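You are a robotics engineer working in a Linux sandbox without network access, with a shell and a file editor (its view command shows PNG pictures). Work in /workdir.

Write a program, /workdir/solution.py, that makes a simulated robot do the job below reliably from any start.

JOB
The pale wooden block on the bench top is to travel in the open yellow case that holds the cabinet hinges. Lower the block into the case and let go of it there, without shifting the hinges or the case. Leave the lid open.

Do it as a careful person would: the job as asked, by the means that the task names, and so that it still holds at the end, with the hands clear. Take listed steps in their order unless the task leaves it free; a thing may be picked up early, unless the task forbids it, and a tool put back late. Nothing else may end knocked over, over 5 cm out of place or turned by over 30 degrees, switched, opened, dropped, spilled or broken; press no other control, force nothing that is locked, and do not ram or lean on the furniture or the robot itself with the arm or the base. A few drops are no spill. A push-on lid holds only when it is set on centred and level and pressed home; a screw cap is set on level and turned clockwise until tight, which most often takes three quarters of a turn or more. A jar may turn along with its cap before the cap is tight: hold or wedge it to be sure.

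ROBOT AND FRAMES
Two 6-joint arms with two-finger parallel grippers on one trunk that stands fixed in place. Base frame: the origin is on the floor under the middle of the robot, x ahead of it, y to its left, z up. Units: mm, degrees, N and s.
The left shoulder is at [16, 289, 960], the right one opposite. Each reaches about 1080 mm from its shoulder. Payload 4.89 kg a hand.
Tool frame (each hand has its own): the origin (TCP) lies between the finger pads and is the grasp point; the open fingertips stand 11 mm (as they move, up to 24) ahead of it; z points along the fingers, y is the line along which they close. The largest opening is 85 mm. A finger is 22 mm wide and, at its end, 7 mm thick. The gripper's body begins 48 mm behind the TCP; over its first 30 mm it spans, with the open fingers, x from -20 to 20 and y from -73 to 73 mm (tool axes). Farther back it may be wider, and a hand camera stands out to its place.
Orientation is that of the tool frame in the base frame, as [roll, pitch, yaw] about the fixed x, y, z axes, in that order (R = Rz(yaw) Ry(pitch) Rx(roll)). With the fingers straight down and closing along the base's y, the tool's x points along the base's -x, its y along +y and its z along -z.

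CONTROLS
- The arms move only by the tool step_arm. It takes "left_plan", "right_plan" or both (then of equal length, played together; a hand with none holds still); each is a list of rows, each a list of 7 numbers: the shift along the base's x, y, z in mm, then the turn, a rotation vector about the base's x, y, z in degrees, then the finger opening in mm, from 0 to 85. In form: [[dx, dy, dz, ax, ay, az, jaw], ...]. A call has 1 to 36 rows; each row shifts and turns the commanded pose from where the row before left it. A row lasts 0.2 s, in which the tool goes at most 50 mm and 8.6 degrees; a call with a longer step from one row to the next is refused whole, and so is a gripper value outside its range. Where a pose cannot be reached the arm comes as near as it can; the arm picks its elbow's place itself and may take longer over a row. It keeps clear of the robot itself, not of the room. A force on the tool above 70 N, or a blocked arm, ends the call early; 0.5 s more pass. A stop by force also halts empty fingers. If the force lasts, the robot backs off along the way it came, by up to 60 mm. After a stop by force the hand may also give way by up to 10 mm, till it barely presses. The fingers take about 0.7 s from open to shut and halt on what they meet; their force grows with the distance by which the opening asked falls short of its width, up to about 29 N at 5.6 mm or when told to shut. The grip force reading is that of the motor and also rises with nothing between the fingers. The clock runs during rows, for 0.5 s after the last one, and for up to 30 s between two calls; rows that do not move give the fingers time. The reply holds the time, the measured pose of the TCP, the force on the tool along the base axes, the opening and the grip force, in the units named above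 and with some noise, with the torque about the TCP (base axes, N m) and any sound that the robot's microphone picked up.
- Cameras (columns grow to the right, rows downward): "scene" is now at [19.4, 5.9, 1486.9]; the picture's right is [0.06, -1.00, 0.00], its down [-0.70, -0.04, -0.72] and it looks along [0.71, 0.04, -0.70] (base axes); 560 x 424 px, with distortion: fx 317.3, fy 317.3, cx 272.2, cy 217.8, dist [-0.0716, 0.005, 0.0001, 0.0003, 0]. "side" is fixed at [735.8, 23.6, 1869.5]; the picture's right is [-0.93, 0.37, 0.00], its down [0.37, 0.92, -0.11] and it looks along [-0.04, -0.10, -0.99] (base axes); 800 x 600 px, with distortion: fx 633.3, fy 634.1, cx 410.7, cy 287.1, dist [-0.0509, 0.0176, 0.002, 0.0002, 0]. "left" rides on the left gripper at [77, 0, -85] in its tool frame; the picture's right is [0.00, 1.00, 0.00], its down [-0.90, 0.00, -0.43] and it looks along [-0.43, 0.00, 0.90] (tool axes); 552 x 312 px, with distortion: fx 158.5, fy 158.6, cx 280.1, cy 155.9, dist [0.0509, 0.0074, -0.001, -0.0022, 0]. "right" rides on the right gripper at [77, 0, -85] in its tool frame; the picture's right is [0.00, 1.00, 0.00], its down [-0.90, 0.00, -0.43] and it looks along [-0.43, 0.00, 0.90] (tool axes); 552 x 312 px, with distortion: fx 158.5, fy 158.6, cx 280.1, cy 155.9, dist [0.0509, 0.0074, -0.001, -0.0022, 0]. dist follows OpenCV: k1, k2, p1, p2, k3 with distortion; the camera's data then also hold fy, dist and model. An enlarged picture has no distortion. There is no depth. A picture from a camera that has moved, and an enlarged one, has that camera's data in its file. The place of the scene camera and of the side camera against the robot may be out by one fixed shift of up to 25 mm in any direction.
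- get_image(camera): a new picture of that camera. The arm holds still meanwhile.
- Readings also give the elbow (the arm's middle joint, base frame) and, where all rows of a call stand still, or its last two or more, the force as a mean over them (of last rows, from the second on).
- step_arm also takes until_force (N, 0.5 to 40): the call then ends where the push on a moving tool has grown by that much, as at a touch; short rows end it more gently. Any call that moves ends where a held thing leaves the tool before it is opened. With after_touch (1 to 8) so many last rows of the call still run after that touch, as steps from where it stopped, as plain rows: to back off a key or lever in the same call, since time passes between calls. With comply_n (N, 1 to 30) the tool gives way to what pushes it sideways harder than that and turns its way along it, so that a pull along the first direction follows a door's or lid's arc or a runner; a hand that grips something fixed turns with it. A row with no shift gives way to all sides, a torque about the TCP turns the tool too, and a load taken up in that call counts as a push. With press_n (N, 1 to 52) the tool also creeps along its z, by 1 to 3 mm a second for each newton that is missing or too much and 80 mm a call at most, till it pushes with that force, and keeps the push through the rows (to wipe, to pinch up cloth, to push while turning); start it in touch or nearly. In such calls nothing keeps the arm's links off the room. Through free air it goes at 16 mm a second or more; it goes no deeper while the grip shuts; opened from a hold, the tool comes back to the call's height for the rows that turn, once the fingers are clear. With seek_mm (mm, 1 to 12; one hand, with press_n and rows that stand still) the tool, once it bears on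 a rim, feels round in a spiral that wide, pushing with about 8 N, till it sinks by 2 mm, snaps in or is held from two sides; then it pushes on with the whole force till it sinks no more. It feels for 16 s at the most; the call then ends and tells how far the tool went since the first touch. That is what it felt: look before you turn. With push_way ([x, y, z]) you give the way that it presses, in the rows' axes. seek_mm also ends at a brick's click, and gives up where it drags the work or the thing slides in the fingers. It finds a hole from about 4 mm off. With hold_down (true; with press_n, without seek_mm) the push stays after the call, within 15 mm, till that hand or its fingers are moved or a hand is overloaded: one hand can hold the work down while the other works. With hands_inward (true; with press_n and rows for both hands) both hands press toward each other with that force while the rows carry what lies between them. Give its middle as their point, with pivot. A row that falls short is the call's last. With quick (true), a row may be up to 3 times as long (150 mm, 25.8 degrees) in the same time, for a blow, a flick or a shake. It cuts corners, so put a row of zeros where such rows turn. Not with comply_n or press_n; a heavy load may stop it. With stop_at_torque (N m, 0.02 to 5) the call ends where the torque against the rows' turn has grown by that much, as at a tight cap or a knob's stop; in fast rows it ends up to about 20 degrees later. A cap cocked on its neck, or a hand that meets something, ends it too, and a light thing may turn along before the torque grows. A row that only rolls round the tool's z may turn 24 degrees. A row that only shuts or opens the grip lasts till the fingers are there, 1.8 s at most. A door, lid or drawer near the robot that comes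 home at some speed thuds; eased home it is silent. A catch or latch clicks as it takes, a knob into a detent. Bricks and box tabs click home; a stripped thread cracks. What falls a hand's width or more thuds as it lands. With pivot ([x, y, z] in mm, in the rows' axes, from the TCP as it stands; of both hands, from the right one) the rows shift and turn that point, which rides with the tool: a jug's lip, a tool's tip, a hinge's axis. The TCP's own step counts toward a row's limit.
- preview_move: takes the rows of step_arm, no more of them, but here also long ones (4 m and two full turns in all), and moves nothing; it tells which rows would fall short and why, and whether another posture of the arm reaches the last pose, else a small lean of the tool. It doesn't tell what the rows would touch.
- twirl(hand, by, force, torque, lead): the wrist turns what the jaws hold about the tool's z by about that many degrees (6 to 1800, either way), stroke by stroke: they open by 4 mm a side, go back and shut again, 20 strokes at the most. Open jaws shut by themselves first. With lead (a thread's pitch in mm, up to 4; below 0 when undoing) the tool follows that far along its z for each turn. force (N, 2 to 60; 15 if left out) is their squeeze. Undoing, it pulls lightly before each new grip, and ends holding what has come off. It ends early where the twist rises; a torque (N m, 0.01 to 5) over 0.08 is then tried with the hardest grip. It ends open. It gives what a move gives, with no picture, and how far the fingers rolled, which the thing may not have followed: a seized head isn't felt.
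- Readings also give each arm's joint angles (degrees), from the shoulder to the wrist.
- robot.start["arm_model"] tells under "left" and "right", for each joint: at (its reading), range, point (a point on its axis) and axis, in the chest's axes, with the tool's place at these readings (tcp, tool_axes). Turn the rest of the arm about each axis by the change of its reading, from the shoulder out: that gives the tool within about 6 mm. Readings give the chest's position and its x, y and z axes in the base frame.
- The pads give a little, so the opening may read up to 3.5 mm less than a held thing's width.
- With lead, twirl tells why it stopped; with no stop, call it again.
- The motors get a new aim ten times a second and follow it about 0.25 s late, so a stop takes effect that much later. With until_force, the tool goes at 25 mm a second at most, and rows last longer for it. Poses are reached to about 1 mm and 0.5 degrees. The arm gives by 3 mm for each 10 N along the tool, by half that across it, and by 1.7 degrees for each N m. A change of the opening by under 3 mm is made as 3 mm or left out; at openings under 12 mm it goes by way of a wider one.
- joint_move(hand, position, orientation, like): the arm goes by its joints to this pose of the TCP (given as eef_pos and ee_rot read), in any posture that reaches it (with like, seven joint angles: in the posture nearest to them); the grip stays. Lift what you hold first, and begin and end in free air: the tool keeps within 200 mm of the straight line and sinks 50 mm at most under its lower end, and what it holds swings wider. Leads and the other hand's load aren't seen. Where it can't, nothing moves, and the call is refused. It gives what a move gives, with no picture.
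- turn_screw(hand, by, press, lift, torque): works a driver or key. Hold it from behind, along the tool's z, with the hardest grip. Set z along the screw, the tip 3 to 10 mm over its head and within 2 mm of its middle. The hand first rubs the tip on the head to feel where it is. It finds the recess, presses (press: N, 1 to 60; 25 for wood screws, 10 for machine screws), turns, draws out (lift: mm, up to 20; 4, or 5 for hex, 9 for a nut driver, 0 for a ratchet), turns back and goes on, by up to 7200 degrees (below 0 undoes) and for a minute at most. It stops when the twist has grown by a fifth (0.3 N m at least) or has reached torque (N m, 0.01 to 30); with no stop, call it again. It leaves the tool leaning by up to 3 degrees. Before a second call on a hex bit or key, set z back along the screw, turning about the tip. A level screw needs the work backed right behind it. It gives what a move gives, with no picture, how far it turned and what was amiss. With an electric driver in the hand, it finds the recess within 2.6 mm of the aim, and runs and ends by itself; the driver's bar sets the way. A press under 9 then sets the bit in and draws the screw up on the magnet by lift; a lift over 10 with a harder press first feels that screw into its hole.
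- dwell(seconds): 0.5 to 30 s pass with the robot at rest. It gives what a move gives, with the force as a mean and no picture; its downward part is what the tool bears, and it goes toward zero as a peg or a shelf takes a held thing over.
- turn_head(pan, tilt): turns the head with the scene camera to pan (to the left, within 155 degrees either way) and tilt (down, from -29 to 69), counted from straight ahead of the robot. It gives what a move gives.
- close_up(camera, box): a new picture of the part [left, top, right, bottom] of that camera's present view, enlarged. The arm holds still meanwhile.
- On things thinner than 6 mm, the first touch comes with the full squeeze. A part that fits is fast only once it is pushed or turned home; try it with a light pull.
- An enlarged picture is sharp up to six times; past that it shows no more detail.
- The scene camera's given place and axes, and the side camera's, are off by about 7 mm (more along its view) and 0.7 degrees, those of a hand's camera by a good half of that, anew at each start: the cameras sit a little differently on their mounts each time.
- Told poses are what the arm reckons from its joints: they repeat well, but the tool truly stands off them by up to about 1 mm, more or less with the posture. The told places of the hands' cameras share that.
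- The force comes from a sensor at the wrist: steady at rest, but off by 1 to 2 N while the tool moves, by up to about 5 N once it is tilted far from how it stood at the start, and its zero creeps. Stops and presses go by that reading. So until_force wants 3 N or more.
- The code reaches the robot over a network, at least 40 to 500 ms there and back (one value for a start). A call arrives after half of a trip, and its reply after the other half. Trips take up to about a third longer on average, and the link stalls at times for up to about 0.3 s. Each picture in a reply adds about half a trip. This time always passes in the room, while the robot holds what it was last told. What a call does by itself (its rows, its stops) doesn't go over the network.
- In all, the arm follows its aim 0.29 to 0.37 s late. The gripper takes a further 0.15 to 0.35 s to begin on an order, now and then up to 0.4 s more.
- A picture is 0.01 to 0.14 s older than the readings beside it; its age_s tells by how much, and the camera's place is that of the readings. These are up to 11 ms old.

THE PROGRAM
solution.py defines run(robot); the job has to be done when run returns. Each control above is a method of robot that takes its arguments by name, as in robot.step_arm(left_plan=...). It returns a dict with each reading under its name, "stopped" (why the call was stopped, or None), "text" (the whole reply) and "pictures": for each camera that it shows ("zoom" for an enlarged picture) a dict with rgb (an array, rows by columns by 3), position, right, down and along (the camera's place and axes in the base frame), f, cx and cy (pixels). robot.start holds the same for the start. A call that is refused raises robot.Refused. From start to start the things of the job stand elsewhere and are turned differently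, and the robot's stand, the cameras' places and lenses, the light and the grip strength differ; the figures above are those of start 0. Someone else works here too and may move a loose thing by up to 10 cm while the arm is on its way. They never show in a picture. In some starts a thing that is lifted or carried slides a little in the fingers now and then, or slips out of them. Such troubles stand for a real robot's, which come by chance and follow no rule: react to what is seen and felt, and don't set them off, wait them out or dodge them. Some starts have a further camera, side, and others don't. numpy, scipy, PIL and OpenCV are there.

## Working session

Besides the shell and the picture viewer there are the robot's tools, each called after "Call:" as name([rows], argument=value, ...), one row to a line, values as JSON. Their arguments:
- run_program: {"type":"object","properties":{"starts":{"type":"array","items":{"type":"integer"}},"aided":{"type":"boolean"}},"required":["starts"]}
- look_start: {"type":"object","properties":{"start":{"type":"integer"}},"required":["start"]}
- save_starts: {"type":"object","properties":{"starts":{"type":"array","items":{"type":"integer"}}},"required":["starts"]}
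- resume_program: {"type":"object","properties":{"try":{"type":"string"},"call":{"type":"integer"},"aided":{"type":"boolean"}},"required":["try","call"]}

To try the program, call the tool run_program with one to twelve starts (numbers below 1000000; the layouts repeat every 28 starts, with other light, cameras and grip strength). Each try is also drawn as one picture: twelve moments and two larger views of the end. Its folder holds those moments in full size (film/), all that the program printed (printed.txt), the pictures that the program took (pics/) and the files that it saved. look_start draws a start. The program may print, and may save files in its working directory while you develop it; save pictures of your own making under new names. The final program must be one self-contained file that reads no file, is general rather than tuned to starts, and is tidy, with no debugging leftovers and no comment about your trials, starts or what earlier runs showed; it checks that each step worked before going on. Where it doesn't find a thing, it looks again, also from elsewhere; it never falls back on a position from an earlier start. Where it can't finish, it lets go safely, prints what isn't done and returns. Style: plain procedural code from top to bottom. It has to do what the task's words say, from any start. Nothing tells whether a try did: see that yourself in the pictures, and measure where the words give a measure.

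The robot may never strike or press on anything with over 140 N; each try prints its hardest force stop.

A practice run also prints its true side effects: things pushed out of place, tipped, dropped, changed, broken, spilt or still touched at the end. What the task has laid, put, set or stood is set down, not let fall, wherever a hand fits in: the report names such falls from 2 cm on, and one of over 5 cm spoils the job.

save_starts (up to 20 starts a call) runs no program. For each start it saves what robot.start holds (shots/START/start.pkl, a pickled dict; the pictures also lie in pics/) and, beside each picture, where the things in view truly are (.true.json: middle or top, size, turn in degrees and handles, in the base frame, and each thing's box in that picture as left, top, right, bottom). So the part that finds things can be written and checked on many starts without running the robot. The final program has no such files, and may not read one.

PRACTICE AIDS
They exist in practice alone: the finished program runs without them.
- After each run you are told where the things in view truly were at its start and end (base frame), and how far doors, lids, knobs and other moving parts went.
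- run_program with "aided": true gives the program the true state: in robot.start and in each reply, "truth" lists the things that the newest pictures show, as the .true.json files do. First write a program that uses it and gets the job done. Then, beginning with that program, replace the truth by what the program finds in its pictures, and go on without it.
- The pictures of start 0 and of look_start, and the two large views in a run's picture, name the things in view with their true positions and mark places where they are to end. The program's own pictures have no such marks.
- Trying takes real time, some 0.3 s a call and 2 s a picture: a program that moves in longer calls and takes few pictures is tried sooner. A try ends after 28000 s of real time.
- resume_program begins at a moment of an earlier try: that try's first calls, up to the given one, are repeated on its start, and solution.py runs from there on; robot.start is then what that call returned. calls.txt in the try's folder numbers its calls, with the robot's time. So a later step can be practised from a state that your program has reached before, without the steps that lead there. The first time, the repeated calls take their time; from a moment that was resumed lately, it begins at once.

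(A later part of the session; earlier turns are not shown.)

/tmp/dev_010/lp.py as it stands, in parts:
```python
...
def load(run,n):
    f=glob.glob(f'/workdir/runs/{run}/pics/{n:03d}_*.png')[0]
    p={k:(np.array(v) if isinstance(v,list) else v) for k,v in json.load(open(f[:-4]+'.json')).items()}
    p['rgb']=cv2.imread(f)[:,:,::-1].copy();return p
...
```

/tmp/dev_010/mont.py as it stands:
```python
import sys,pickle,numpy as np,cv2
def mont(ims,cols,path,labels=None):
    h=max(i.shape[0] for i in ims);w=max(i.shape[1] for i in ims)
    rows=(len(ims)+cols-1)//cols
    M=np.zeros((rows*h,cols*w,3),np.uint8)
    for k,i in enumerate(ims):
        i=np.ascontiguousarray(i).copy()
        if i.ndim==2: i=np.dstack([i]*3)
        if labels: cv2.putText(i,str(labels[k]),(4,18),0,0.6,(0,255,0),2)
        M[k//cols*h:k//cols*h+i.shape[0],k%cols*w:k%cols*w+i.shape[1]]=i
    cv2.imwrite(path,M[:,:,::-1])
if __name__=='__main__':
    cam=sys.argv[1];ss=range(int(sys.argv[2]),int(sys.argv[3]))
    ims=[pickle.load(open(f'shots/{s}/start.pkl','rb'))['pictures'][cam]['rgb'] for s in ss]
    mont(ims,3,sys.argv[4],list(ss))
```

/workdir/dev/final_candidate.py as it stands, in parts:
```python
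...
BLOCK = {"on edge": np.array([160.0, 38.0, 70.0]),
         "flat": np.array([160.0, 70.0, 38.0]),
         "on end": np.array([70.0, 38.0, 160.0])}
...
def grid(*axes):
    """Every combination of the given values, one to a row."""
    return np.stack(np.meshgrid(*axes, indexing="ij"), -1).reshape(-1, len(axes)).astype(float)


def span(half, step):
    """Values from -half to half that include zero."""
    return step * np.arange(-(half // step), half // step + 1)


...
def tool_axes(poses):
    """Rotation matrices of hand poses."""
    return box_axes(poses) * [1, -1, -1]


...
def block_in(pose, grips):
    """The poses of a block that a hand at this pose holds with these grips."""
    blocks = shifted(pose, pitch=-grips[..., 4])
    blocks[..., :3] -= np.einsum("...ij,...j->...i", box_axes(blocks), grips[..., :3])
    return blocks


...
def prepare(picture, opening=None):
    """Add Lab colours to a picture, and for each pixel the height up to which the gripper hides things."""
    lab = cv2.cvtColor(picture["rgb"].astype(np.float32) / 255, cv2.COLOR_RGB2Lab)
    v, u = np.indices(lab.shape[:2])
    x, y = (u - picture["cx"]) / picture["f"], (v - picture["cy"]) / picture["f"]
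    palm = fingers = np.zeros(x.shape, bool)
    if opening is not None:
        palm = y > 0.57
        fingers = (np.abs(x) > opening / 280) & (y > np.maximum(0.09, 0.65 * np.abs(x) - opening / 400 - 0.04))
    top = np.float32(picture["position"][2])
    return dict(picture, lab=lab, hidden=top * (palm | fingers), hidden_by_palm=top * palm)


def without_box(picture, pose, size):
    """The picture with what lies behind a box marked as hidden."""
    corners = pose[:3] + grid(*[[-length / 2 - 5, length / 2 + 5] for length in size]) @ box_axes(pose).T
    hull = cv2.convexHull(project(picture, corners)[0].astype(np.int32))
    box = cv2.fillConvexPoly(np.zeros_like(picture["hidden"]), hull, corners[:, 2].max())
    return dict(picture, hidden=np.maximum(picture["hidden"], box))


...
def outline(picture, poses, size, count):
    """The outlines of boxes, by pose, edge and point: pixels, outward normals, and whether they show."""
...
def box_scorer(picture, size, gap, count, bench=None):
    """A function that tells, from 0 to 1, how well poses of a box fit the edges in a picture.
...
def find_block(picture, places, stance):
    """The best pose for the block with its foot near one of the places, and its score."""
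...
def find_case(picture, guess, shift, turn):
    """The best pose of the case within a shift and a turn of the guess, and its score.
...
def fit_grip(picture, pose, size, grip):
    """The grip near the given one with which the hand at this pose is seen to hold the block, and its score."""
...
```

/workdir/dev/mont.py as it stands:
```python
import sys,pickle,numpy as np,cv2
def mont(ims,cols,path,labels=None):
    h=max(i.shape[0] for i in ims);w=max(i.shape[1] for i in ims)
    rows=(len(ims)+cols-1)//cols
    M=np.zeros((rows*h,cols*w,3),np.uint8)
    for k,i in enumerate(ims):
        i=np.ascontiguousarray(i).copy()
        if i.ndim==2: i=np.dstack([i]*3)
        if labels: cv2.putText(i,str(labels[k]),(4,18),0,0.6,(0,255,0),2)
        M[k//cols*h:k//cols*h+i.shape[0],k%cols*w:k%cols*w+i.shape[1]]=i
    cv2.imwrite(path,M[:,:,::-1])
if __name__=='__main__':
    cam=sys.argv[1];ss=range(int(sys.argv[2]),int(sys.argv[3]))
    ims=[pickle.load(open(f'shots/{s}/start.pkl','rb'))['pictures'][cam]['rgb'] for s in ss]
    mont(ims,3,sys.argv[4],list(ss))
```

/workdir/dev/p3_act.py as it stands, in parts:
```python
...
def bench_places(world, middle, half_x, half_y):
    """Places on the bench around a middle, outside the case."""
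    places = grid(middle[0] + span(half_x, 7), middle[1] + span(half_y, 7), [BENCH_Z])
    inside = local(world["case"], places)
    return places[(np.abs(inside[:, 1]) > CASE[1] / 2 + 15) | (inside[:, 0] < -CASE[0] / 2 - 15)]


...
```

View /tmp/a.png

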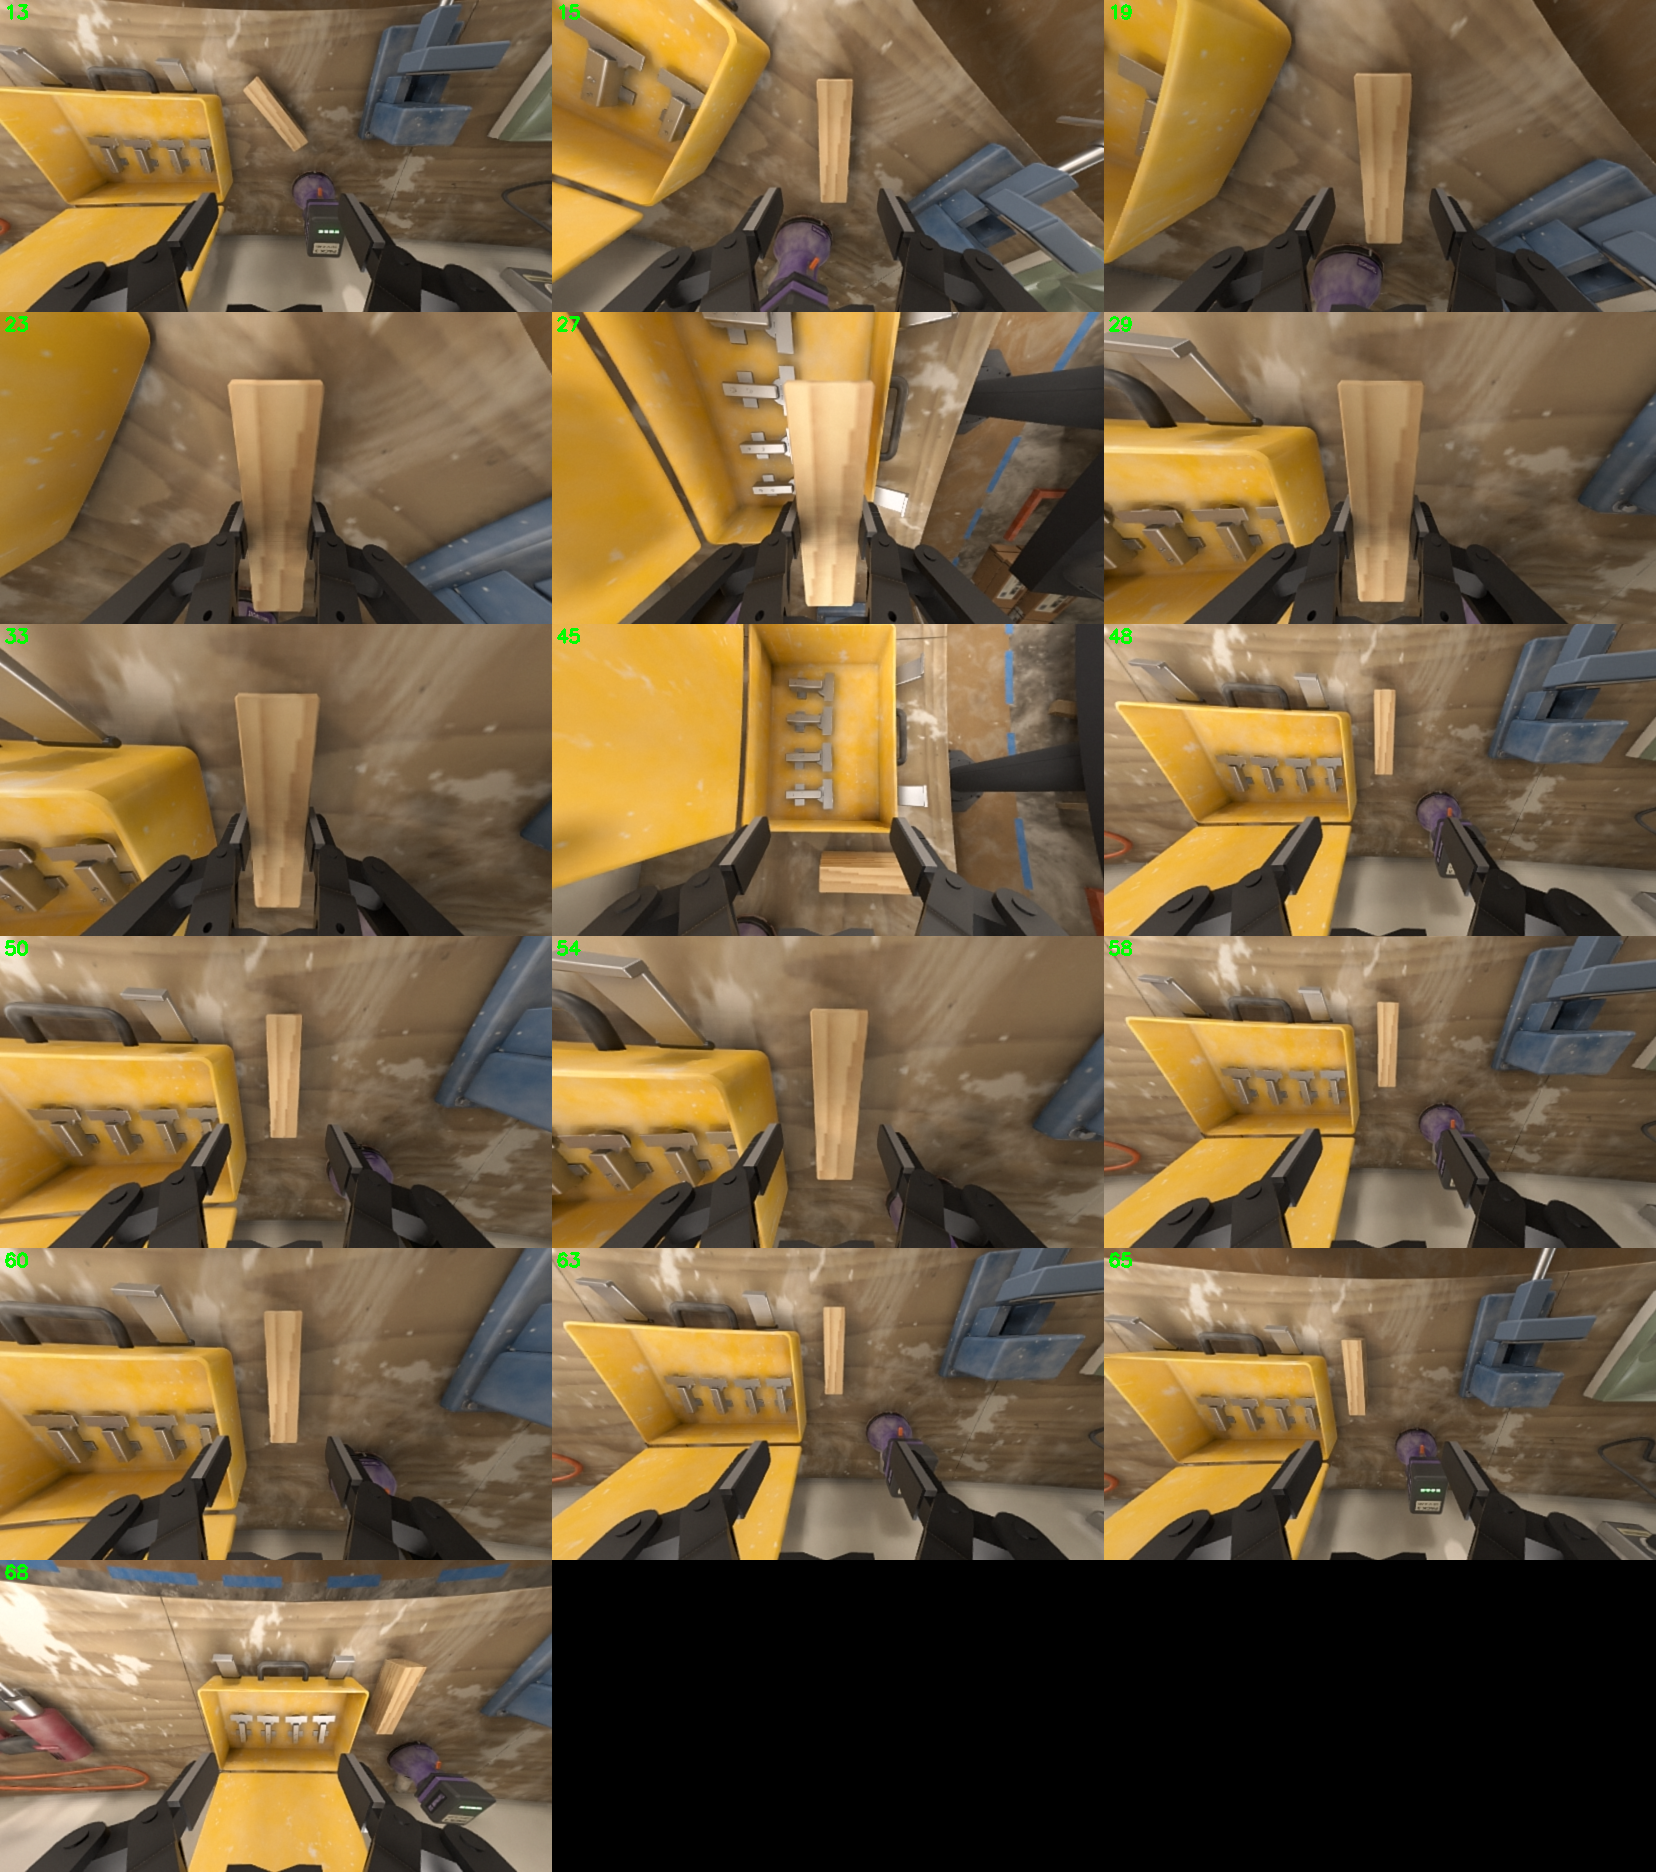

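Call:
run_program(starts=[2820])

```text
start 2820: the program ran to its end; ended at 61 s after 29 calls; force stops 0; side effects: none; picture: runs/019_start2820/film.png
truly, at the start (base frame, mm): cleat block middle [777.0, 294.0, 915.0], turned -141.0 degrees; hinge case top [860.0, -6.0, 885.0], turned -90.0 degrees; hinge case right latch middle [704.0, -119.0, 930.0], turned to 60.0 degrees (shut 0.0, open 60.0); hinge case left latch middle [704.0, 107.0, 930.0], turned to 60.0 degrees (shut 0.0, open 60.0)
truly, at the end (base frame, mm): cleat block middle [802.0, 14.0, 920.0], turned -90.0 degrees; hinge case top [860.0, -6.0, 885.0], turned -90.0 degrees; vise handle middle [545.0, 550.0, 942.0], turned to 0.0 degrees (shut 0.0, open 2700.0); vise jaw middle [678.0, 550.0, 953.0], slid to 0.0 (shut 0.0, open 45.0)
truly, parts that move: hinge case right latch turns from 0 (shut) to 60 (open) degrees: 60 at the start, 60 to 60 on the way, 60 at the end; hinge case left latch turns from 0 (shut) to 60 (open) degrees: 60 at the start, 60 to 60 on the way, 60 at the end; vise handle turns from 0 (shut) to 2700 (open) degrees: 0 at the start, 0 to 0 on the way, 0 at the end; vise jaw slides from 0 (shut) to 45 (open) mm: 0 at the start, 0 to 0 on the way, 0 at the end; hinge case lid turns from 0 (shut) to 100 (open) degrees: 100 at the start, 100 to 100 on the way, 100 at the end; palm sander switch turns from -24 (shut) to 24 (open) degrees: -24 at the start, -24 to -24 on the way, -24 at the end; sander pad turns from 0 (shut) to 360 (open) degrees: 0 at the start, 0 to 0 on the way, 0 at the end
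Done: the block is in the case, beside the hinges.
```

```bash
cd /workdir; cat dev/lp.py dev/t28.py; cat runs/019_start2820/log.txt | grep -v play; cat runs/018_start2820/pics/023_left.json; cat dev/p2_plan.py
```

```text
import json,cv2,numpy as np,glob,os,sys
sys.path[:0]=['/workdir/dev','/workdir']
from mont import mont
def load(run,n):
    f=glob.glob(f'/workdir/runs/{run}/pics/{n:03d}_*.png')[0]
    p={k:(np.array(v) if isinstance(v,list) else v) for k,v in json.load(open(f[:-4]+'.json')).items()}
    p['rgb']=cv2.imread(f)[:,:,::-1].copy();return p
def hm(run,k=0):
    f=sorted(glob.glob(f'/workdir/runs/{run}/heights*.npy'),key=lambda f:int(f.split('heights')[1][:-4]))[k]
    h=np.load(f);im=cv2.applyColorMap(np.clip((h-880)*1.3,0,255).astype('u1'),cv2.COLORMAP_JET)[::-1,::-1,::-1]
    return cv2.resize(im,None,fx=3.5,fy=3.5,interpolation=0)
from t3 import *
from lp import *
import glob,solution
solution.note=lambda *a:None
for d in sorted(glob.glob('runs/'+sys.argv[1])):
    run=os.path.basename(d);t=truth(int(run.split('start')[1])%28);true=np.r_[t['case']['top'][:2],922.5,0,0,0];b=np.r_[t['block']['centre'],t['block']['yaw'],0,0]
    ns=sorted(int(os.path.basename(f)[:3]) for h in('left','right') for f in glob.glob(f'{d}/pics/*_{h}.png'));ns=[n for n in ns if n>0]
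    sp=spot_case(prepare(load(run,5)));g=sp.copy();g[2]=922.5
    p=prepare(load(run,ns[0]),85);c,sc=find_case(p,g,104,30);H=find_hinges(p,c);w={'case':c}
    o=[run[9:],'case',(c-true)[:2].round(),round(sc,2),'hinges',len(H),np.sort(H[:,0])[15]]
    fits=[find_block(dict(q,position=q['position']+c[:3]-sp[:3]),bench_places(w,[870,0],260,640),'on edge') for q in (prepare(load(run,n)) for n in(6,7))]
    o+=['head',[(int(np.linalg.norm(f[0][:2]-b[:2])),round(f[1],2)) for f in fits]]
    for n in ns[1:-5]:
        q=prepare(load(run,n),85);f=find_block(q,bench_places(w,b,150,220),'on edge');o+=[n,(int(np.linalg.norm(f[0][:2]-b[:2])),round(f[1],2))]
    q=prepare(load(run,ns[-1]),46);P=[np.r_[true[0]-52,true[1]+s*30,920,90,0,0] for s in(1,-1)]
    o+=['check',round(max(fit_nearby(q,e,BLOCK['on edge'],14)[1] for e in P),2)]
    print(*o)
case [887. -7.] [859.5 0.8 922.5 -0.6 0. 0. ] 0.85 hinges 2830 [-18.]
head error [-27.5 7.8 -22. ]
head fits [769. 299.5 915. 38.5 0. 0. ] 0.70 [ 753.5 -254.5 915. 79.5 0. 0. ] 0.21
stance on edge [779. 291.5 915. 39. 0. 0. ] 0.73
stance flat [788. 272. 899. 38. 0. 0.] 0.37
stance on end [750.5 269. 960. 40. 0. 0. ] 0.27
above [769. 299.5] [779. 291.5 915. 39. 0. 0. ] on edge 0.73
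grasp left [779. 291.5 941. 219. 5. 0. ] 0.00
hover [780.5 295. 915. 38.5 0. 0. ] 0.78
final grasp left [780.5 295. 941. 218.5 5. 0. ] 0.00
low [-3.5 -0.4 0. ] -0.50 0.51
closed [-2.2 -1.6 -5. ] [-2.2 21. 5. ] 0.46
grip [ 2.6 4.2 -12. ] [ 0.4 14. 5. ] 0.35
case held [ 3. -13.8 0.1] 0.55 [ 3. -13.8 0.1] 0.55
seat [801.5 17.6 920. -90.6 0. 0. ] [-61.2 30. -2.5]
grip [-2.2 -3.8 13.5] [-1.9 27.5 5. ] 0.39
set down True hand 12.50 gap -1.00
check [-1.5 -0.5 0. ] 0.49 0.19
{"position": [718.7, 246.6, 1027.2], "right": [-0.6268, 0.7791, 0.0017], "down": [0.7057, 0.5669, 0.425], "along": [0.3301, 0.2676, -0.9052], "f": 158.5, "cx": 280.1, "cy": 155.9, "fy": 158.6, "dist": [0.0509, 0.0074, -0.001, -0.0022, 0], "model": "radial", "age_s": 0.108}# ---------------------------------------------------------------- planning

def arm_geometry(start, hand):
    """The lengths that decide an arm's reach, from its joint model."""
    model, chest = start["arm_model"][hand], np.array(start["chest position"])
    points, axes = np.array(model["point"]), np.array(model["axis"])
    links = points[[3, 4]] - points[[1, 3]]
    return {"base": chest + points[0] @ np.array(start["chest axes"]),
            "length": np.linalg.norm(np.cross(links, axes[1]), axis=1).sum(),
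            "offset": (points[5] - points[0]) @ axes[1],
            "wrist": abs((points[6] - points[5]) @ axes[5]),
            "tool": abs((np.array(model["tcp"]) - points[5]) @ axes[6])}


def posture(arm, poses):
    """For hand poses: the arm's bearing, its spare length, and the last joint's angle from its dead end."""
    axes = tool_axes(poses)
    wrist = poses[..., :3] - arm["tool"] * axes[..., 2] - arm["base"]
    radius = np.maximum(np.hypot(wrist[..., 0], wrist[..., 1]), abs(arm["offset"]))
    bearing = np.arctan2(wrist[..., 1], wrist[..., 0]) - np.arcsin(arm["offset"] / radius)
    across = np.stack([-np.sin(bearing), np.cos(bearing), 0 * bearing], -1)
    outward = np.cross(axes[..., 2], across)
    outward /= np.linalg.norm(outward, axis=-1, keepdims=True)
    spare = arm["length"] - np.linalg.norm(np.cross(wrist - arm["wrist"] * outward, across), axis=-1)
    roll = np.degrees(np.arctan2(np.sum(outward * axes[..., 1], -1), np.sum(outward * axes[..., 0], -1))) % 360
    return np.degrees(bearing), spare, roll


def reachable(arm, poses, spare_length=SPARE_LENGTH):
    """Whether the arm reaches the poses with the elbow still bent and the last joint within its range."""
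    _, spare, roll = posture(arm, poses)
    return (spare > spare_length) & (np.abs(roll - 180) < 173)


def unwound(arm, pose):
    """The same hand pose with its heading counted as the last joint turns."""
    bearing, _, roll = posture(arm, pose)
    return shifted(pose, yaw=360 * np.round((bearing + roll - pose[3]) / 360))


def drawn_in(arm, poses, by=0.0):
    """The poses, drawn toward the shoulder by so much, and on until the arm is long enough."""
    poses = np.array(poses, float)
    way = arm["base"][:2] - poses[..., :2]
    poses[..., :2] += by * way
    for _ in range(4):
        poses[..., :2] += np.maximum(SPARE_LENGTH - posture(arm, poses)[1], 0)[..., None] * way
    return poses


def raised(arm, pose, by):
    """The pose lifted, and leaned as little as keeps it within reach."""
    poses = shifted(pose, z=by) + np.outer(sorted(span(12, 2), key=abs), [0, 0, 0, 0, 0, 1])
    spare = posture(arm, poses)[1]
    return poses[np.argmax(np.minimum(spare, 2 * SPARE_LENGTH))]


def overlap(heights, poses, points, axes=tool_axes):
    """For each pose, how deep the points that ride on it lie in obstacles."""
    placed = points @ np.swapaxes(axes(poses), -1, -2) + poses[..., None, :3]
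    i = np.clip(np.round((placed[..., 0] - MAP_X[0]) / MAP_CELL).astype(int), 0, len(MAP_X) - 1)
    j = np.clip(np.round((placed[..., 1] - MAP_Y[0]) / MAP_CELL).astype(int), 0, len(MAP_Y) - 1)
    return np.maximum(heights[i, j] + 8 - placed[..., 2], 0).max(-1)


def box_shape(size):
    """Points all over a box, in its own frame."""
    return grid(*[np.linspace(-length / 2, length / 2, 2 + int(length // 45)) for length in size])


def steps_between(start, goal):
    """Poses on the straight way from one pose to another, about 10 mm or 5 degrees apart."""
    return np.linspace(start, goal, 2 + int(np.linalg.norm((goal - start) / [10, 10, 10, 5, 5, 5])))


def route(arm, heights, start, goal, shape):
    """Poses from start to goal that stay within reach and clear of obstacles, with room to spare if there is any."""
    start, goal = unwound(arm, start), unwound(arm, goal)
    corners = [[start, goal]]
    for height, back_first, back_last in grid(CARRY_Z + np.array([-50, 0, 70, 130]), [0, 70, 140], [0, 70]):
        first, last = (drawn_in(arm, shifted(pose, z=max(height - pose[2], 0))) for pose in (start, goal))
        corners.append([start, first, drawn_in(arm, first, back_first), drawn_in(arm, last, back_last), last, goal])
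    routes = [drawn_in(arm, np.concatenate([steps_between(*leg) for leg in zip(way, way[1:])])) for way in corners]
    near, wary = ndimage.grey_dilation(heights, size=5), np.maximum(ndimage.grey_dilation(heights, size=9), RIM_Z)

    def cost(poses):
        steps = np.diff(poses[:, :3], axis=0)
        swept = np.linalg.norm(steps[:, :2], axis=1) + np.abs(np.diff(poses[:, 3]))
        depths = [np.minimum(overlap(tops, poses[1:], shape), 40) for tops in (heights, near, wary)]
        danger = swept @ np.dot([1.0, 0.2, 0.1], depths)
        return np.linalg.norm(steps, axis=1).sum() + danger + 2000 * np.sum(~reachable(arm, poses, 2.0))

    return np.r_[[start], min(routes, key=cost)]


def seat_in_case(world, hand, grip, spare_length=2.0):
    """The block's place between the front wall and the hinges for this hand and grip, or None if there is none."""
    arm, hinges = world["arms"][hand], world["hinges"]
    size, tilt = BLOCK["on edge"], abs(grip[4])
    nearest = -CASE[0] / 2 + WALL + np.interp(tilt, [0, 20, 30, 40], [35, 42, 50, 52])
    for along in (30, 45, 58):
        middle = SIDE[hand] * along
        beside = np.sort(hinges[np.abs(hinges[:, 1] - middle) < size[0] / 2 + 15, 0])
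        room = (beside[15] if len(beside) > 15 else np.inf) - size[1] / 2 - nearest
        block = shifted(world["case"], nearest + np.clip(room / 2, 5, 12), middle,
                        FLOOR_Z + size[2] / 2 - world["case"][2], yaw=-90 * SIDE[hand])
        pose = hand_for(block, grip)
        poses = np.array([pose, raised(arm, pose, CLEAR_OF_RIM)])
        if tilt < MAX_TILT and room > 0 and reachable(arm, poses, spare_length).all():
            return block
    return None


def seating_costs(world, hand, stance):
    """For each grip of a stance, how hard it is for this hand to go on to the case with it."""
    arm, costs = world["arms"][hand], np.zeros(len(GRIPS[stance]))
    for index, grip in enumerate(GRIPS[stance] if stance == "on edge" else []):
        seat = seat_in_case(world, hand, grip, 10.0)
        if seat is None:
            costs[index] = 80
        else:
            costs[index] = np.clip(-0.3 * posture(arm, shifted(hand_for(seat, grip), z=CLEAR_OF_RIM + 20))[1], 0, 30)
    return costs


def can_stand(world, hand, poses):
    """Whether the hand reaches poses at the bench and can rise straight from them."""
    arm = world["arms"][hand]
    return reachable(arm, poses) & reachable(arm, shifted(poses, z=CLEAR_OF_BLOCK))


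def choose_grasp(world, block, stance):
    """The best hand, pose and grip for taking the block; None if it is out of reach."""
    best, lowest = None, np.inf
    turn, skew, lean, choice = grid([0, 180], [0, -7, 7], span(18, 6), range(len(GRIPS[stance]))).T
    choice = choice.astype(int)
    grips = GRIPS[stance][choice]
    poses = hand_for(shifted(block, yaw=turn + skew), grips)
    poses[:, 5] = lean
    shared = 0.3 * np.abs(grips[:, 4] - 15) + 3 * np.abs(skew) + 8 * np.abs(lean)
    shared += 4 * overlap(world["heights"], poses, HAND_SHAPE)
    for hand in SIDE:
        cost = shared + seating_costs(world, hand, stance)[choice]
        now = hand_pose(world, hand)
        cost += 0.02 * np.linalg.norm(poses[:, :3] - now[:3], axis=1) - 4 * np.cos(np.radians(poses[:, 3] - now[3]))
        for pose in world["failed"]:
            alike = (np.cos(np.radians(poses[:, 3] - pose[3])) > 0) & np.all(np.abs(poses - pose)[:, 4:] < [12, 3], 1)
            cost += 90 * (alike & (np.linalg.norm(poses[:, :3] - pose[:3], axis=1) < 25))
        cost[~can_stand(world, hand, poses)] = np.inf
        index = np.argmin(cost)
        if cost[index] < lowest:
            best, lowest = (hand, poses[index], grips[index]), cost[index]
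    return best


def choose_rest(world, load, shunned):
    """A pose for the held block on free bench, from where one of the hands can take it on; None if there is none."""
    hand, size, case, heights = load["hand"], load["size"], world["case"], world["heights"]
    stance = next(name for name in BLOCK if BLOCK[name][2] == size[2])
    blocks = grid(case[0] + np.arange(-80, 50, 20), case[1] + span(560, 20), [BENCH_Z + size[2] / 2],
                  np.arange(0, 360, 15), [0], [0])
    poses = hand_for(blocks, load["grip"])
    free = can_stand(world, hand, poses) & (overlap(heights, blocks, box_shape(size + [30, 30, -20]), box_axes) == 0)
    for place in shunned:
        free &= np.linalg.norm(blocks[:, :2] - place[:2], axis=1) > 70
    blocks, poses = blocks[free], poses[free]
    if not len(blocks):
        return None
    onward = np.full(len(blocks), 500.0)
    for other in SIDE:
        for grip, seating in zip(GRIPS[stance], seating_costs(world, other, stance)):
            for turn in (0, 180) if size[1] == BLOCK[stance][1] else (90, 270):
                grasps = hand_for(shifted(blocks, yaw=turn), grip)
                _, spare, roll = posture(world["arms"][other], shifted(grasps, z=CLEAR_OF_BLOCK))
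                cost = 2 * seating + 0.3 * grip[4] + 4 * overlap(heights, grasps, HAND_SHAPE * [1.2, 1.2, 1])
                cost += 2 * np.maximum(20 - spare, 0) + 2 * np.maximum(np.abs(roll - 180) - 160, 0)
                onward = np.where(can_stand(world, other, grasps), np.minimum(onward, cost), onward)
    distance = np.linalg.norm(poses[:, :2] - hand_pose(world, hand)[:2], axis=1)
    return blocks[np.argmin(onward + 4 * overlap(heights, poses, HAND_SHAPE * [1.2, 1.2, 1]) + 0.05 * distance)]
```

```bash
cd /workdir; cat dev/ds.py; cat dev/t3.py | head -20; ls dev; grep -h -E "^(closed|grip|case held)" runs/014*/log.txt
```

```text
"""Labelled hand pictures from the logs of dev runs."""
import sys,glob,os,re;sys.path[:0]=['/workdir/dev','/workdir']
import numpy as np
from lp import load
from tr import truth
def arr(t): return np.array([float(v) for v in t.split()])
def items(run):
    d=f'/workdir/runs/{run}'
    ns=sorted(int(os.path.basename(f)[:3]) for h in('left','right') for f in glob.glob(f'{d}/pics/*_{h}.png'))
    ns=[n for n in ns if n>0];hands={n:('l' if os.path.exists(f'{d}/pics/{n:03d}_left.png') else 'r') for n in ns}
    out=[];pose={};width={'l':85,'r':85}
    for l in open(d+'/log.txt'):
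        w=l.split()
        if not w: continue
        if w[0]=='play':
            m=re.match(r'play (\w) \[(.*?)\] ([\d.]+)',l);pose[m[1]]=arr(m[2]);width[m[1]]=float(m[3])
        elif w[0] in('case','above','hover','low','closed','grip','check') and w[1]!='held':
            n=ns[len(out)];h=hands[n]
            out.append(dict(run=run,n=n,kind=w[0],hand=h,pose=pose[h],width=width[h],line=l.strip(),s=int(run.split('start')[1])))
        elif l.startswith('set down'): out[-1]['down']=l.strip()
    assert len(out)==len(ns),(run,len(out),len(ns))
    return out
def runs(*pats): return [os.path.basename(d) for p in pats for d in sorted(glob.glob('/workdir/runs/'+p))]
import sys,time,pickle;sys.path[:0]=['dev','.']
from solution import *
from tr import truth
np.set_printoptions(suppress=True)
def true_heights(t,case):
    h=obstacle_heights([],case);X,Y=np.meshgrid(MAP_X,MAP_Y,indexing='ij')
    g=np.full(h.shape,BENCH_Z);sx,sy=case[0]+138,case[1]+400
    g[np.hypot(X-sx,Y-sy)<60]=905;g[(abs(X-sx)<55)&(abs(Y-sy)<42)]=1048
    if 'vise handle' in t:
        vx,vy=t['vise handle']['pivot'][:2];g[(X>vx-190)&(X<vx+110)&(abs(Y-vy)<75)]=945;g[(X>vx-70)&(X<vx+110)&(abs(Y-vy)<70)]=1000
    return np.maximum(h,ndimage.grey_dilation(g,size=3))
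def make(s):
    d=pickle.load(open(f'shots/{s}/start.pkl','rb'));t=truth(s)
    w={'state':d,'arms':{h:arm_geometry(d,h) for h in SIDE},'case':np.r_[t['case']['top'][:2],922.5,0,0,0],'hinges':grid([-22],span(150,2),[0]),'failed':[]}
    w['heights']=true_heights(t,w['case']);return w,t
if __name__=='__main__':
  for s in range(28):
    w,t=make(s)
    b=np.r_[t['block']['centre'],t['block']['yaw'],0,0];t0=time.time()
    h,q,grip=choose_grasp(w,b,'on edge');seat=seat_in_case(w,h,grip)
a.png
b.png
build.sh
c.png
ds.py
ed.py
explore1.py
final_candidate.py
inj_all.py
inj_drop.py
inj_moved.py
log.py
lp.py
mont.py
p1_vision.py
p2_plan.py
p3_act.py
reach.py
solution_v1.py
t1.py
t10.py
t11.py
t12.py
t13.py
t14.py
t15.py
t16.py
t17.py
t18.py
t19.py
t2.py
t20.py
t21.py
t22.py
t23.py
t24.py
t25.py
t26.py
t27.py
t28.py
t3.py
t4.py
t5.py
t6.py
t7.py
t8.py
t9.py
tr.py
util.py
closed [ 0.8 -0.2 0. ] [ 0.8 26. 30. ] 0.51
grip [-0.4 0.3 5.5] [ 0.4 31.5 30. ] 0.45
case held [ 0. -1. 0.] 0.86 [ 0. -1. 0.] 0.86
grip [ 1.1 -0.2 -1.5] [ 1.5 30. 30. ] 0.41
closed [-1.1 -1. 1. ] [-1.1 27. 40. ] 0.45
grip [-0.4 -0.4 2. ] [-1.5 28. 40. ] 0.52
case held [-6.8 0. -0.4] 0.77 [-6.8 0. -0.4] 0.77
grip [ 0.4 0. -0.5] [-1.1 27.5 40. ] 0.44
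closed [ 1.1 0.8 -3.5] [ 1.1 22.5 25. ] 0.50
grip [0.8 0. 0.5] [ 1.9 26.5 25. ] 0.51
grip [-0.4 -0.3 -0.5] [ 1.5 26. 25. ] 0.52
closed [ 0. -2.2 -4. ] [ 0. 22. 40.] 0.52
grip [-0.8 0. 0.5] [-0.8 26.5 40. ] 0.60
case held [ 2. -9. -0.4] 0.85 [ 2. -9. -0.4] 0.85
grip [0.4 0.7 0.5] [-0.4 27. 40. ] 0.52
closed [-3.8 -4.9 3.5] [-3.8 29.5 40. ] 0.45
grip [1.5 0.2 1. ] [-2.2 27. 40. ] 0.48
case held [-5.2 -0.5 0.6] 0.83 [-5.2 -0.5 0.6] 0.83
grip [-0.4 -0.3 0.5] [-2.6 27.5 40. ] 0.46
closed [ 0. -2.7 2.5] [ 0. 28.5 15. ] 0.45
grip [0. 2.7 1. ] [ 0. 27. 15.] 0.43
grip [ 0.8 -0.2 -1. ] [ 0.8 26. 15. ] 0.43
closed [0.4 1.5 5. ] [ 0.4 31. 15. ] 0.45
grip [-0.8 0. -0.5] [-0.4 25.5 15. ] 0.44
case held [ -6.8 -13. 0.6] 0.73 [-7. 41.8 0.4] 0.76
grip [-1.1 -0.2 2. ] [-1.5 27.5 15. ] 0.43
closed [-5.2 -5.8 15. ] [-5.2 41. 30. ] 0.48
grip [-1.5 0.8 26. ] [-6.8 52. 30. ] 0.42
case held [-9.5 0.2 -0.2] 0.82 [-9.5 0.2 -0.2] 0.82
grip [2.2 0.2 0. ] [-4.5 52. 30. ] 0.37
closed [-2.6 -1.6 6.5] [-2.6 32.5 30. ] 0.55
grip [1.1 0.2 7.5] [-1.5 33.5 30. ] 0.47
case held [ 0. -0.8 0. ] 0.86 [ 0. -0.8 0. ] 0.86
grip [0.4 0.3 0.5] [-1.1 34. 30. ] 0.42
closed [-1.9 -0.9 7.5] [-1.9 33.5 35. ] 0.51
grip [-1.5 -1.8 -0.5] [-3.4 25.5 35. ] 0.50
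case held [-4. -1.8 0.2] 0.87 [-4. -1.8 0.2] 0.87
grip [-0.4 0.3 0.5] [-3.8 26. 35. ] 0.48
closed [ 0. -0.9 8.5] [ 0. 34.5 25. ] 0.48
grip [ 3. -0.3 1. ] [ 3. 27. 25.] 0.47
case held [-3.5 0.5 0. ] 0.76 [-3.5 0.5 0. ] 0.76
grip [-1.1 0.6 9. ] [ 1.9 36. 25. ] 0.42
closed [-5.2 -0.4 13. ] [-5.2 39. 35. ] 0.47
grip [-3.8 -0.3 15. ] [-9. 41. 35.] 0.55
grip [ 1.9 -0.4 0.5] [-7.1 41.5 35. ] 0.56
closed [0. 0.9 4. ] [ 0. 30. 25.] 0.54
grip [-0.4 0.2 1.5] [-0.4 27.5 25. ] 0.52
case held [0.2 5.2 0.5] 0.70 [0.2 5.2 0.5] 0.70
grip [0.8 0.3 3. ] [ 0.4 30.5 25. ] 0.52
closed [-1.5 -1.5 9.5] [-1.5 35.5 40. ] 0.52
grip [ 1.1 0.6 -0.5] [-0.4 25.5 40. ] 0.56
case held [-3.2 -2.8 0.2] 0.79 [-3.2 -2.8 0.2] 0.79
grip [ 0. 0.2 -1. ] [-0.4 24.5 40. ] 0.48
closed [ 0.8 -1.4 0. ] [ 0.8 26. 15. ] 0.48
grip [ 0. -0.4 2. ] [ 0.8 28. 15. ] 0.49
case held [-2.8 6.2 0.1] 0.85 [-2.8 6.2 0.1] 0.85
grip [ 0.8 0.6 -1. ] [ 1.5 27. 15. ] 0.47
```

```bash
cd /workdir; cat > dev/t29.py <<'EOF'
from t3 import *
from lp import *
import glob,solution
def pose_of(p):
    # tool axes from camera axes
    cam=np.array([[0,1,0],[-0.90,0,-0.43],[-0.43,0,0.90]],float)
    a=np.radians(25.4);cam=np.array([[0,1,0],[-np.cos(a),0,-np.sin(a)],[-np.sin(a),0,np.cos(a)]])
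    return cam
def handpose(run,n):
    p=load(run,n);hand='left' if os.path.exists(f'/workdir/runs/{run}/pics/{n:03d}_left.png') else 'right'
    p0=json.load(open(f'/workdir/runs/{run}/pics/000_{hand}.json'))
    C0=np.array([p0[k] for k in('right','down','along')]).T
    T0=Rotation.from_euler('xyz',[180,0,180],degrees=True).as_matrix()
    M=T0.T@C0
    C=np.array([p[k] for k in('right','down','along')]).T
    T=Rotation.from_matrix(C@M.T).as_matrix()
    pos=p['position']-T@np.array([77,0,-85.])
    h,l,d=Rotation.from_matrix(T*[1,-1,-1]).as_euler('ZXY',degrees=True)
    return p,np.array([*pos,h,-d,l])
if __name__=='__main__':
    run='018_start2820'
    shift=np.zeros(3);grip=None
    for n in (23,27,29,33):
        p,pose=handpose(run,n);print(n,pose.round(1))
        if grip is None: grip=np.array([0,0,26,0,round(pose[4]/5)*5,0.])
        q=prepare(dict(p,position=p['position']+tool_axes(pose)@shift),36)
        seen,score=fit_grip(q,pose,BLOCK['on edge'],grip)
        error=(seen-grip)*[0,1,n==23,0,0,0];s=error[:3]@tool_axes(seen);shift+=s
        print('  seen-grip',(seen-grip)[:3],round(score,2),'shift',shift.round(1));grip=seen-error
        if n==27:
            q['position']=q['position']+tool_axes(pose)@s
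            q=without_box(q,block_in(pose,grip),BLOCK['on edge'])
            for a in((16,3),(112,15)): print(find_case(q,np.array([859.5,0.8,922.5,-.6,0,0]),*a))
    w={'case':np.array([859.5,0.8,922.5,-.6,0,0])};b=np.array([781,239,915,0,0,0.])
    for n,o in((48,85),(50,70),(54,70),(58,85),(60,70),(63,85),(65,85)):
        p,pose=handpose(run,n)
        print(n,[ (f[0].round().tolist(),round(f[1],2)) for f in (find_block(prepare(dict(p,position=p['position']+k*tool_axes(pose)@shift),o),bench_places(w,b,112,112),'on edge') for k in (0,1))])
EOF
python3 dev/t29.py
```

```text
23 [ 778.2  294.7  941.7 -141.1    0.3   -0.1]
  seen-grip [-2.625  4.65  23.5  ] 0.35 shift [  0.   -4.6 -23.5]
27 [ 795.7   32.8 1061.5  -90.5   -0.1   -0.2]
  seen-grip [0.  0.3 4.5] 0.33 shift [  0.   -4.9 -23.5]
(array([855.25,   5.55, 922.5 ,  -0.25,   0.  ,   0.  ]), 0.37872404298346435)
(array([887.75,  16.3 , 922.5 ,  -0.85,   0.  ,   0.  ]), 0.5411893753775481)
29 [ 781.7  240.5  989.6 -179.9    0.1    0.1]
  seen-grip [ 0.   -0.45  4.  ] 0.32 shift [  0.   -4.5 -23.5]
33 [ 781.8  239.4  951.2 -180.    -0.1    0.1]
  seen-grip [0.375 0.    0.5  ] 0.31 shift [  0.   -4.5 -23.5]
48 [([782.0, 238.0, 915.0, -0.0, 0.0, 0.0], 0.84), ([792.0, 234.0, 915.0, 180.0, 0.0, 0.0], 0.51)]
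50 [([782.0, 238.0, 915.0, -0.0, 0.0, 0.0], 0.75), ([783.0, 234.0, 915.0, -0.0, 0.0, 0.0], 0.52)]
54 [([781.0, 238.0, 915.0, 0.0, 0.0, 0.0], 0.49), ([885.0, 235.0, 915.0, 173.0, 0.0, 0.0], 0.34)]
58 [([783.0, 238.0, 915.0, -1.0, 0.0, 0.0], 0.83), ([796.0, 234.0, 915.0, -1.0, 0.0, 0.0], 0.49)]
60 [([782.0, 238.0, 915.0, -0.0, 0.0, 0.0], 0.75), ([779.0, 234.0, 915.0, 0.0, 0.0, 0.0], 0.45)]
63 [([782.0, 238.0, 915.0, -0.0, 0.0, 0.0], 0.84), ([794.0, 235.0, 915.0, -1.0, 0.0, 0.0], 0.5)]
65 [([783.0, 235.0, 915.0, -1.0, 0.0, 0.0], 0.76), ([784.0, 226.0, 915.0, 179.0, 0.0, 0.0], 0.54)]
```

```bash
cd /workdir; cat > dev/t30.py <<'EOF'
from t29 import *
def draw(p,poses,size,cols,k=2):
    im=cv2.resize(p['rgb'],None,fx=k,fy=k,interpolation=cv2.INTER_CUBIC)
    for b,c in zip(poses,cols):
        px,_,seen=outline(p,b[None],size,40)
        for u,v in px[seen]: cv2.circle(im,(int((u+.5)*k),int((v+.5)*k)),1,c,-1)
    return im
if __name__=='__main__':
  ims=[]
  for run,n in(('018_start2820',23),('018_start2820',27),('019_start2820',23),('019_start2820',27)):
    p,pose=handpose(run,n);q=prepare(p,36);q=dict(q,hidden=q['hidden_by_palm'])
    grip=np.array([0,0,26,0,round(pose[4]/5)*5,0.]);size=BLOCK['on edge']
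    seen,sc=fit_grip(q,pose,size,grip)
    fine=box_scorer(q,size,1.0,40);rough=box_scorer(q,size,2.0,40)
    out=[]
    for z in range(-14,30,2):
        g=grip+grid(span(8,1),span(6,.5),[z],[0],[0],[0]);s=fine(block_in(pose,g));r=rough(block_in(pose,g));out.append((s.max(),g[s.argmax()],r.max()))
    print(run,n,seen-grip,round(sc,2));print(' fine ',*[f'{o[1][2]-26:.0f}:{o[0]:.2f}' for o in out]);print(' rough',*[f'{o[1][2]-26:.0f}:{o[2]:.2f}' for o in out])
    best=max(out,key=lambda o:o[0])[1];print(best-grip)
    ims.append(draw(q,block_in(pose,np.array([seen,best])),size,[(255,0,0),(0,255,0)])[:,300:850])
  mont(ims,4,'/tmp/a.png',list(range(4)))
EOF
python3 dev/t30.py
```

```text
018_start2820 23 [-2.625  4.65  23.5    0.     0.     0.   ] 0.35
 fine  -14:0.23 -12:0.30 -10:0.35 -8:0.37 -6:0.45 -4:0.46 -2:0.40 0:0.30 2:0.26 4:0.26 6:0.27 8:0.28 10:0.29 12:0.27 14:0.27 16:0.26 18:0.30 20:0.32 22:0.33 24:0.34 26:0.35 28:0.33
 rough -14:0.34 -12:0.38 -10:0.43 -8:0.48 -6:0.54 -4:0.55 -2:0.51 0:0.42 2:0.34 4:0.34 6:0.35 8:0.35 10:0.34 12:0.33 14:0.32 16:0.36 18:0.40 20:0.42 22:0.43 24:0.43 26:0.43 28:0.41
[-1. -2. -4.  0.  0.  0.]
018_start2820 27 [-1.125 -1.65  -0.5    0.     0.     0.   ] 0.42
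 fine  -14:0.30 -12:0.34 -10:0.31 -8:0.30 -6:0.31 -4:0.36 -2:0.41 0:0.41 2:0.35 4:0.26 6:0.24 8:0.24 10:0.24 12:0.24 14:0.25 16:0.26 18:0.25 20:0.25 22:0.28 24:0.31 26:0.32 28:0.32
 rough -14:0.39 -12:0.43 -10:0.42 -8:0.41 -6:0.41 -4:0.46 -2:0.51 0:0.52 2:0.47 4:0.39 6:0.32 8:0.32 10:0.32 12:0.32 14:0.32 16:0.33 18:0.32 20:0.35 22:0.38 24:0.41 26:0.42 28:0.42
[-1.  -1.5 -2.   0.   0.   0. ]
019_start2820 23 [-6.75  4.35 26.5   0.    0.    0.  ] 0.36
 fine  -14:0.29 -12:0.27 -10:0.35 -8:0.36 -6:0.36 -4:0.45 -2:0.41 0:0.30 2:0.29 4:0.30 6:0.27 8:0.28 10:0.29 12:0.26 14:0.26 16:0.27 18:0.26 20:0.29 22:0.34 24:0.34 26:0.34 28:0.36
 rough -14:0.37 -12:0.36 -10:0.42 -8:0.49 -6:0.50 -4:0.54 -2:0.51 0:0.45 2:0.38 4:0.36 6:0.35 8:0.35 10:0.34 12:0.33 14:0.31 16:0.31 18:0.36 20:0.39 22:0.42 24:0.43 26:0.43 28:0.44
[-2. -2. -4.  0.  0.  0.]
019_start2820 27 [-6.    4.65 24.5   0.    0.    0.  ] 0.32
 fine  -14:0.31 -12:0.29 -10:0.30 -8:0.34 -6:0.37 -4:0.38 -2:0.36 0:0.27 2:0.23 4:0.23 6:0.23 8:0.22 10:0.22 12:0.23 14:0.22 16:0.22 18:0.26 20:0.28 22:0.30 24:0.31 26:0.31 28:0.30
 rough -14:0.40 -12:0.39 -10:0.39 -8:0.45 -6:0.48 -4:0.48 -2:0.48 0:0.41 2:0.32 4:0.30 6:0.30 8:0.30 10:0.30 12:0.30 14:0.29 16:0.32 18:0.36 20:0.38 22:0.40 24:0.41 26:0.41 28:0.40
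[-2. -2. -4.  0.  0.  0.]
```

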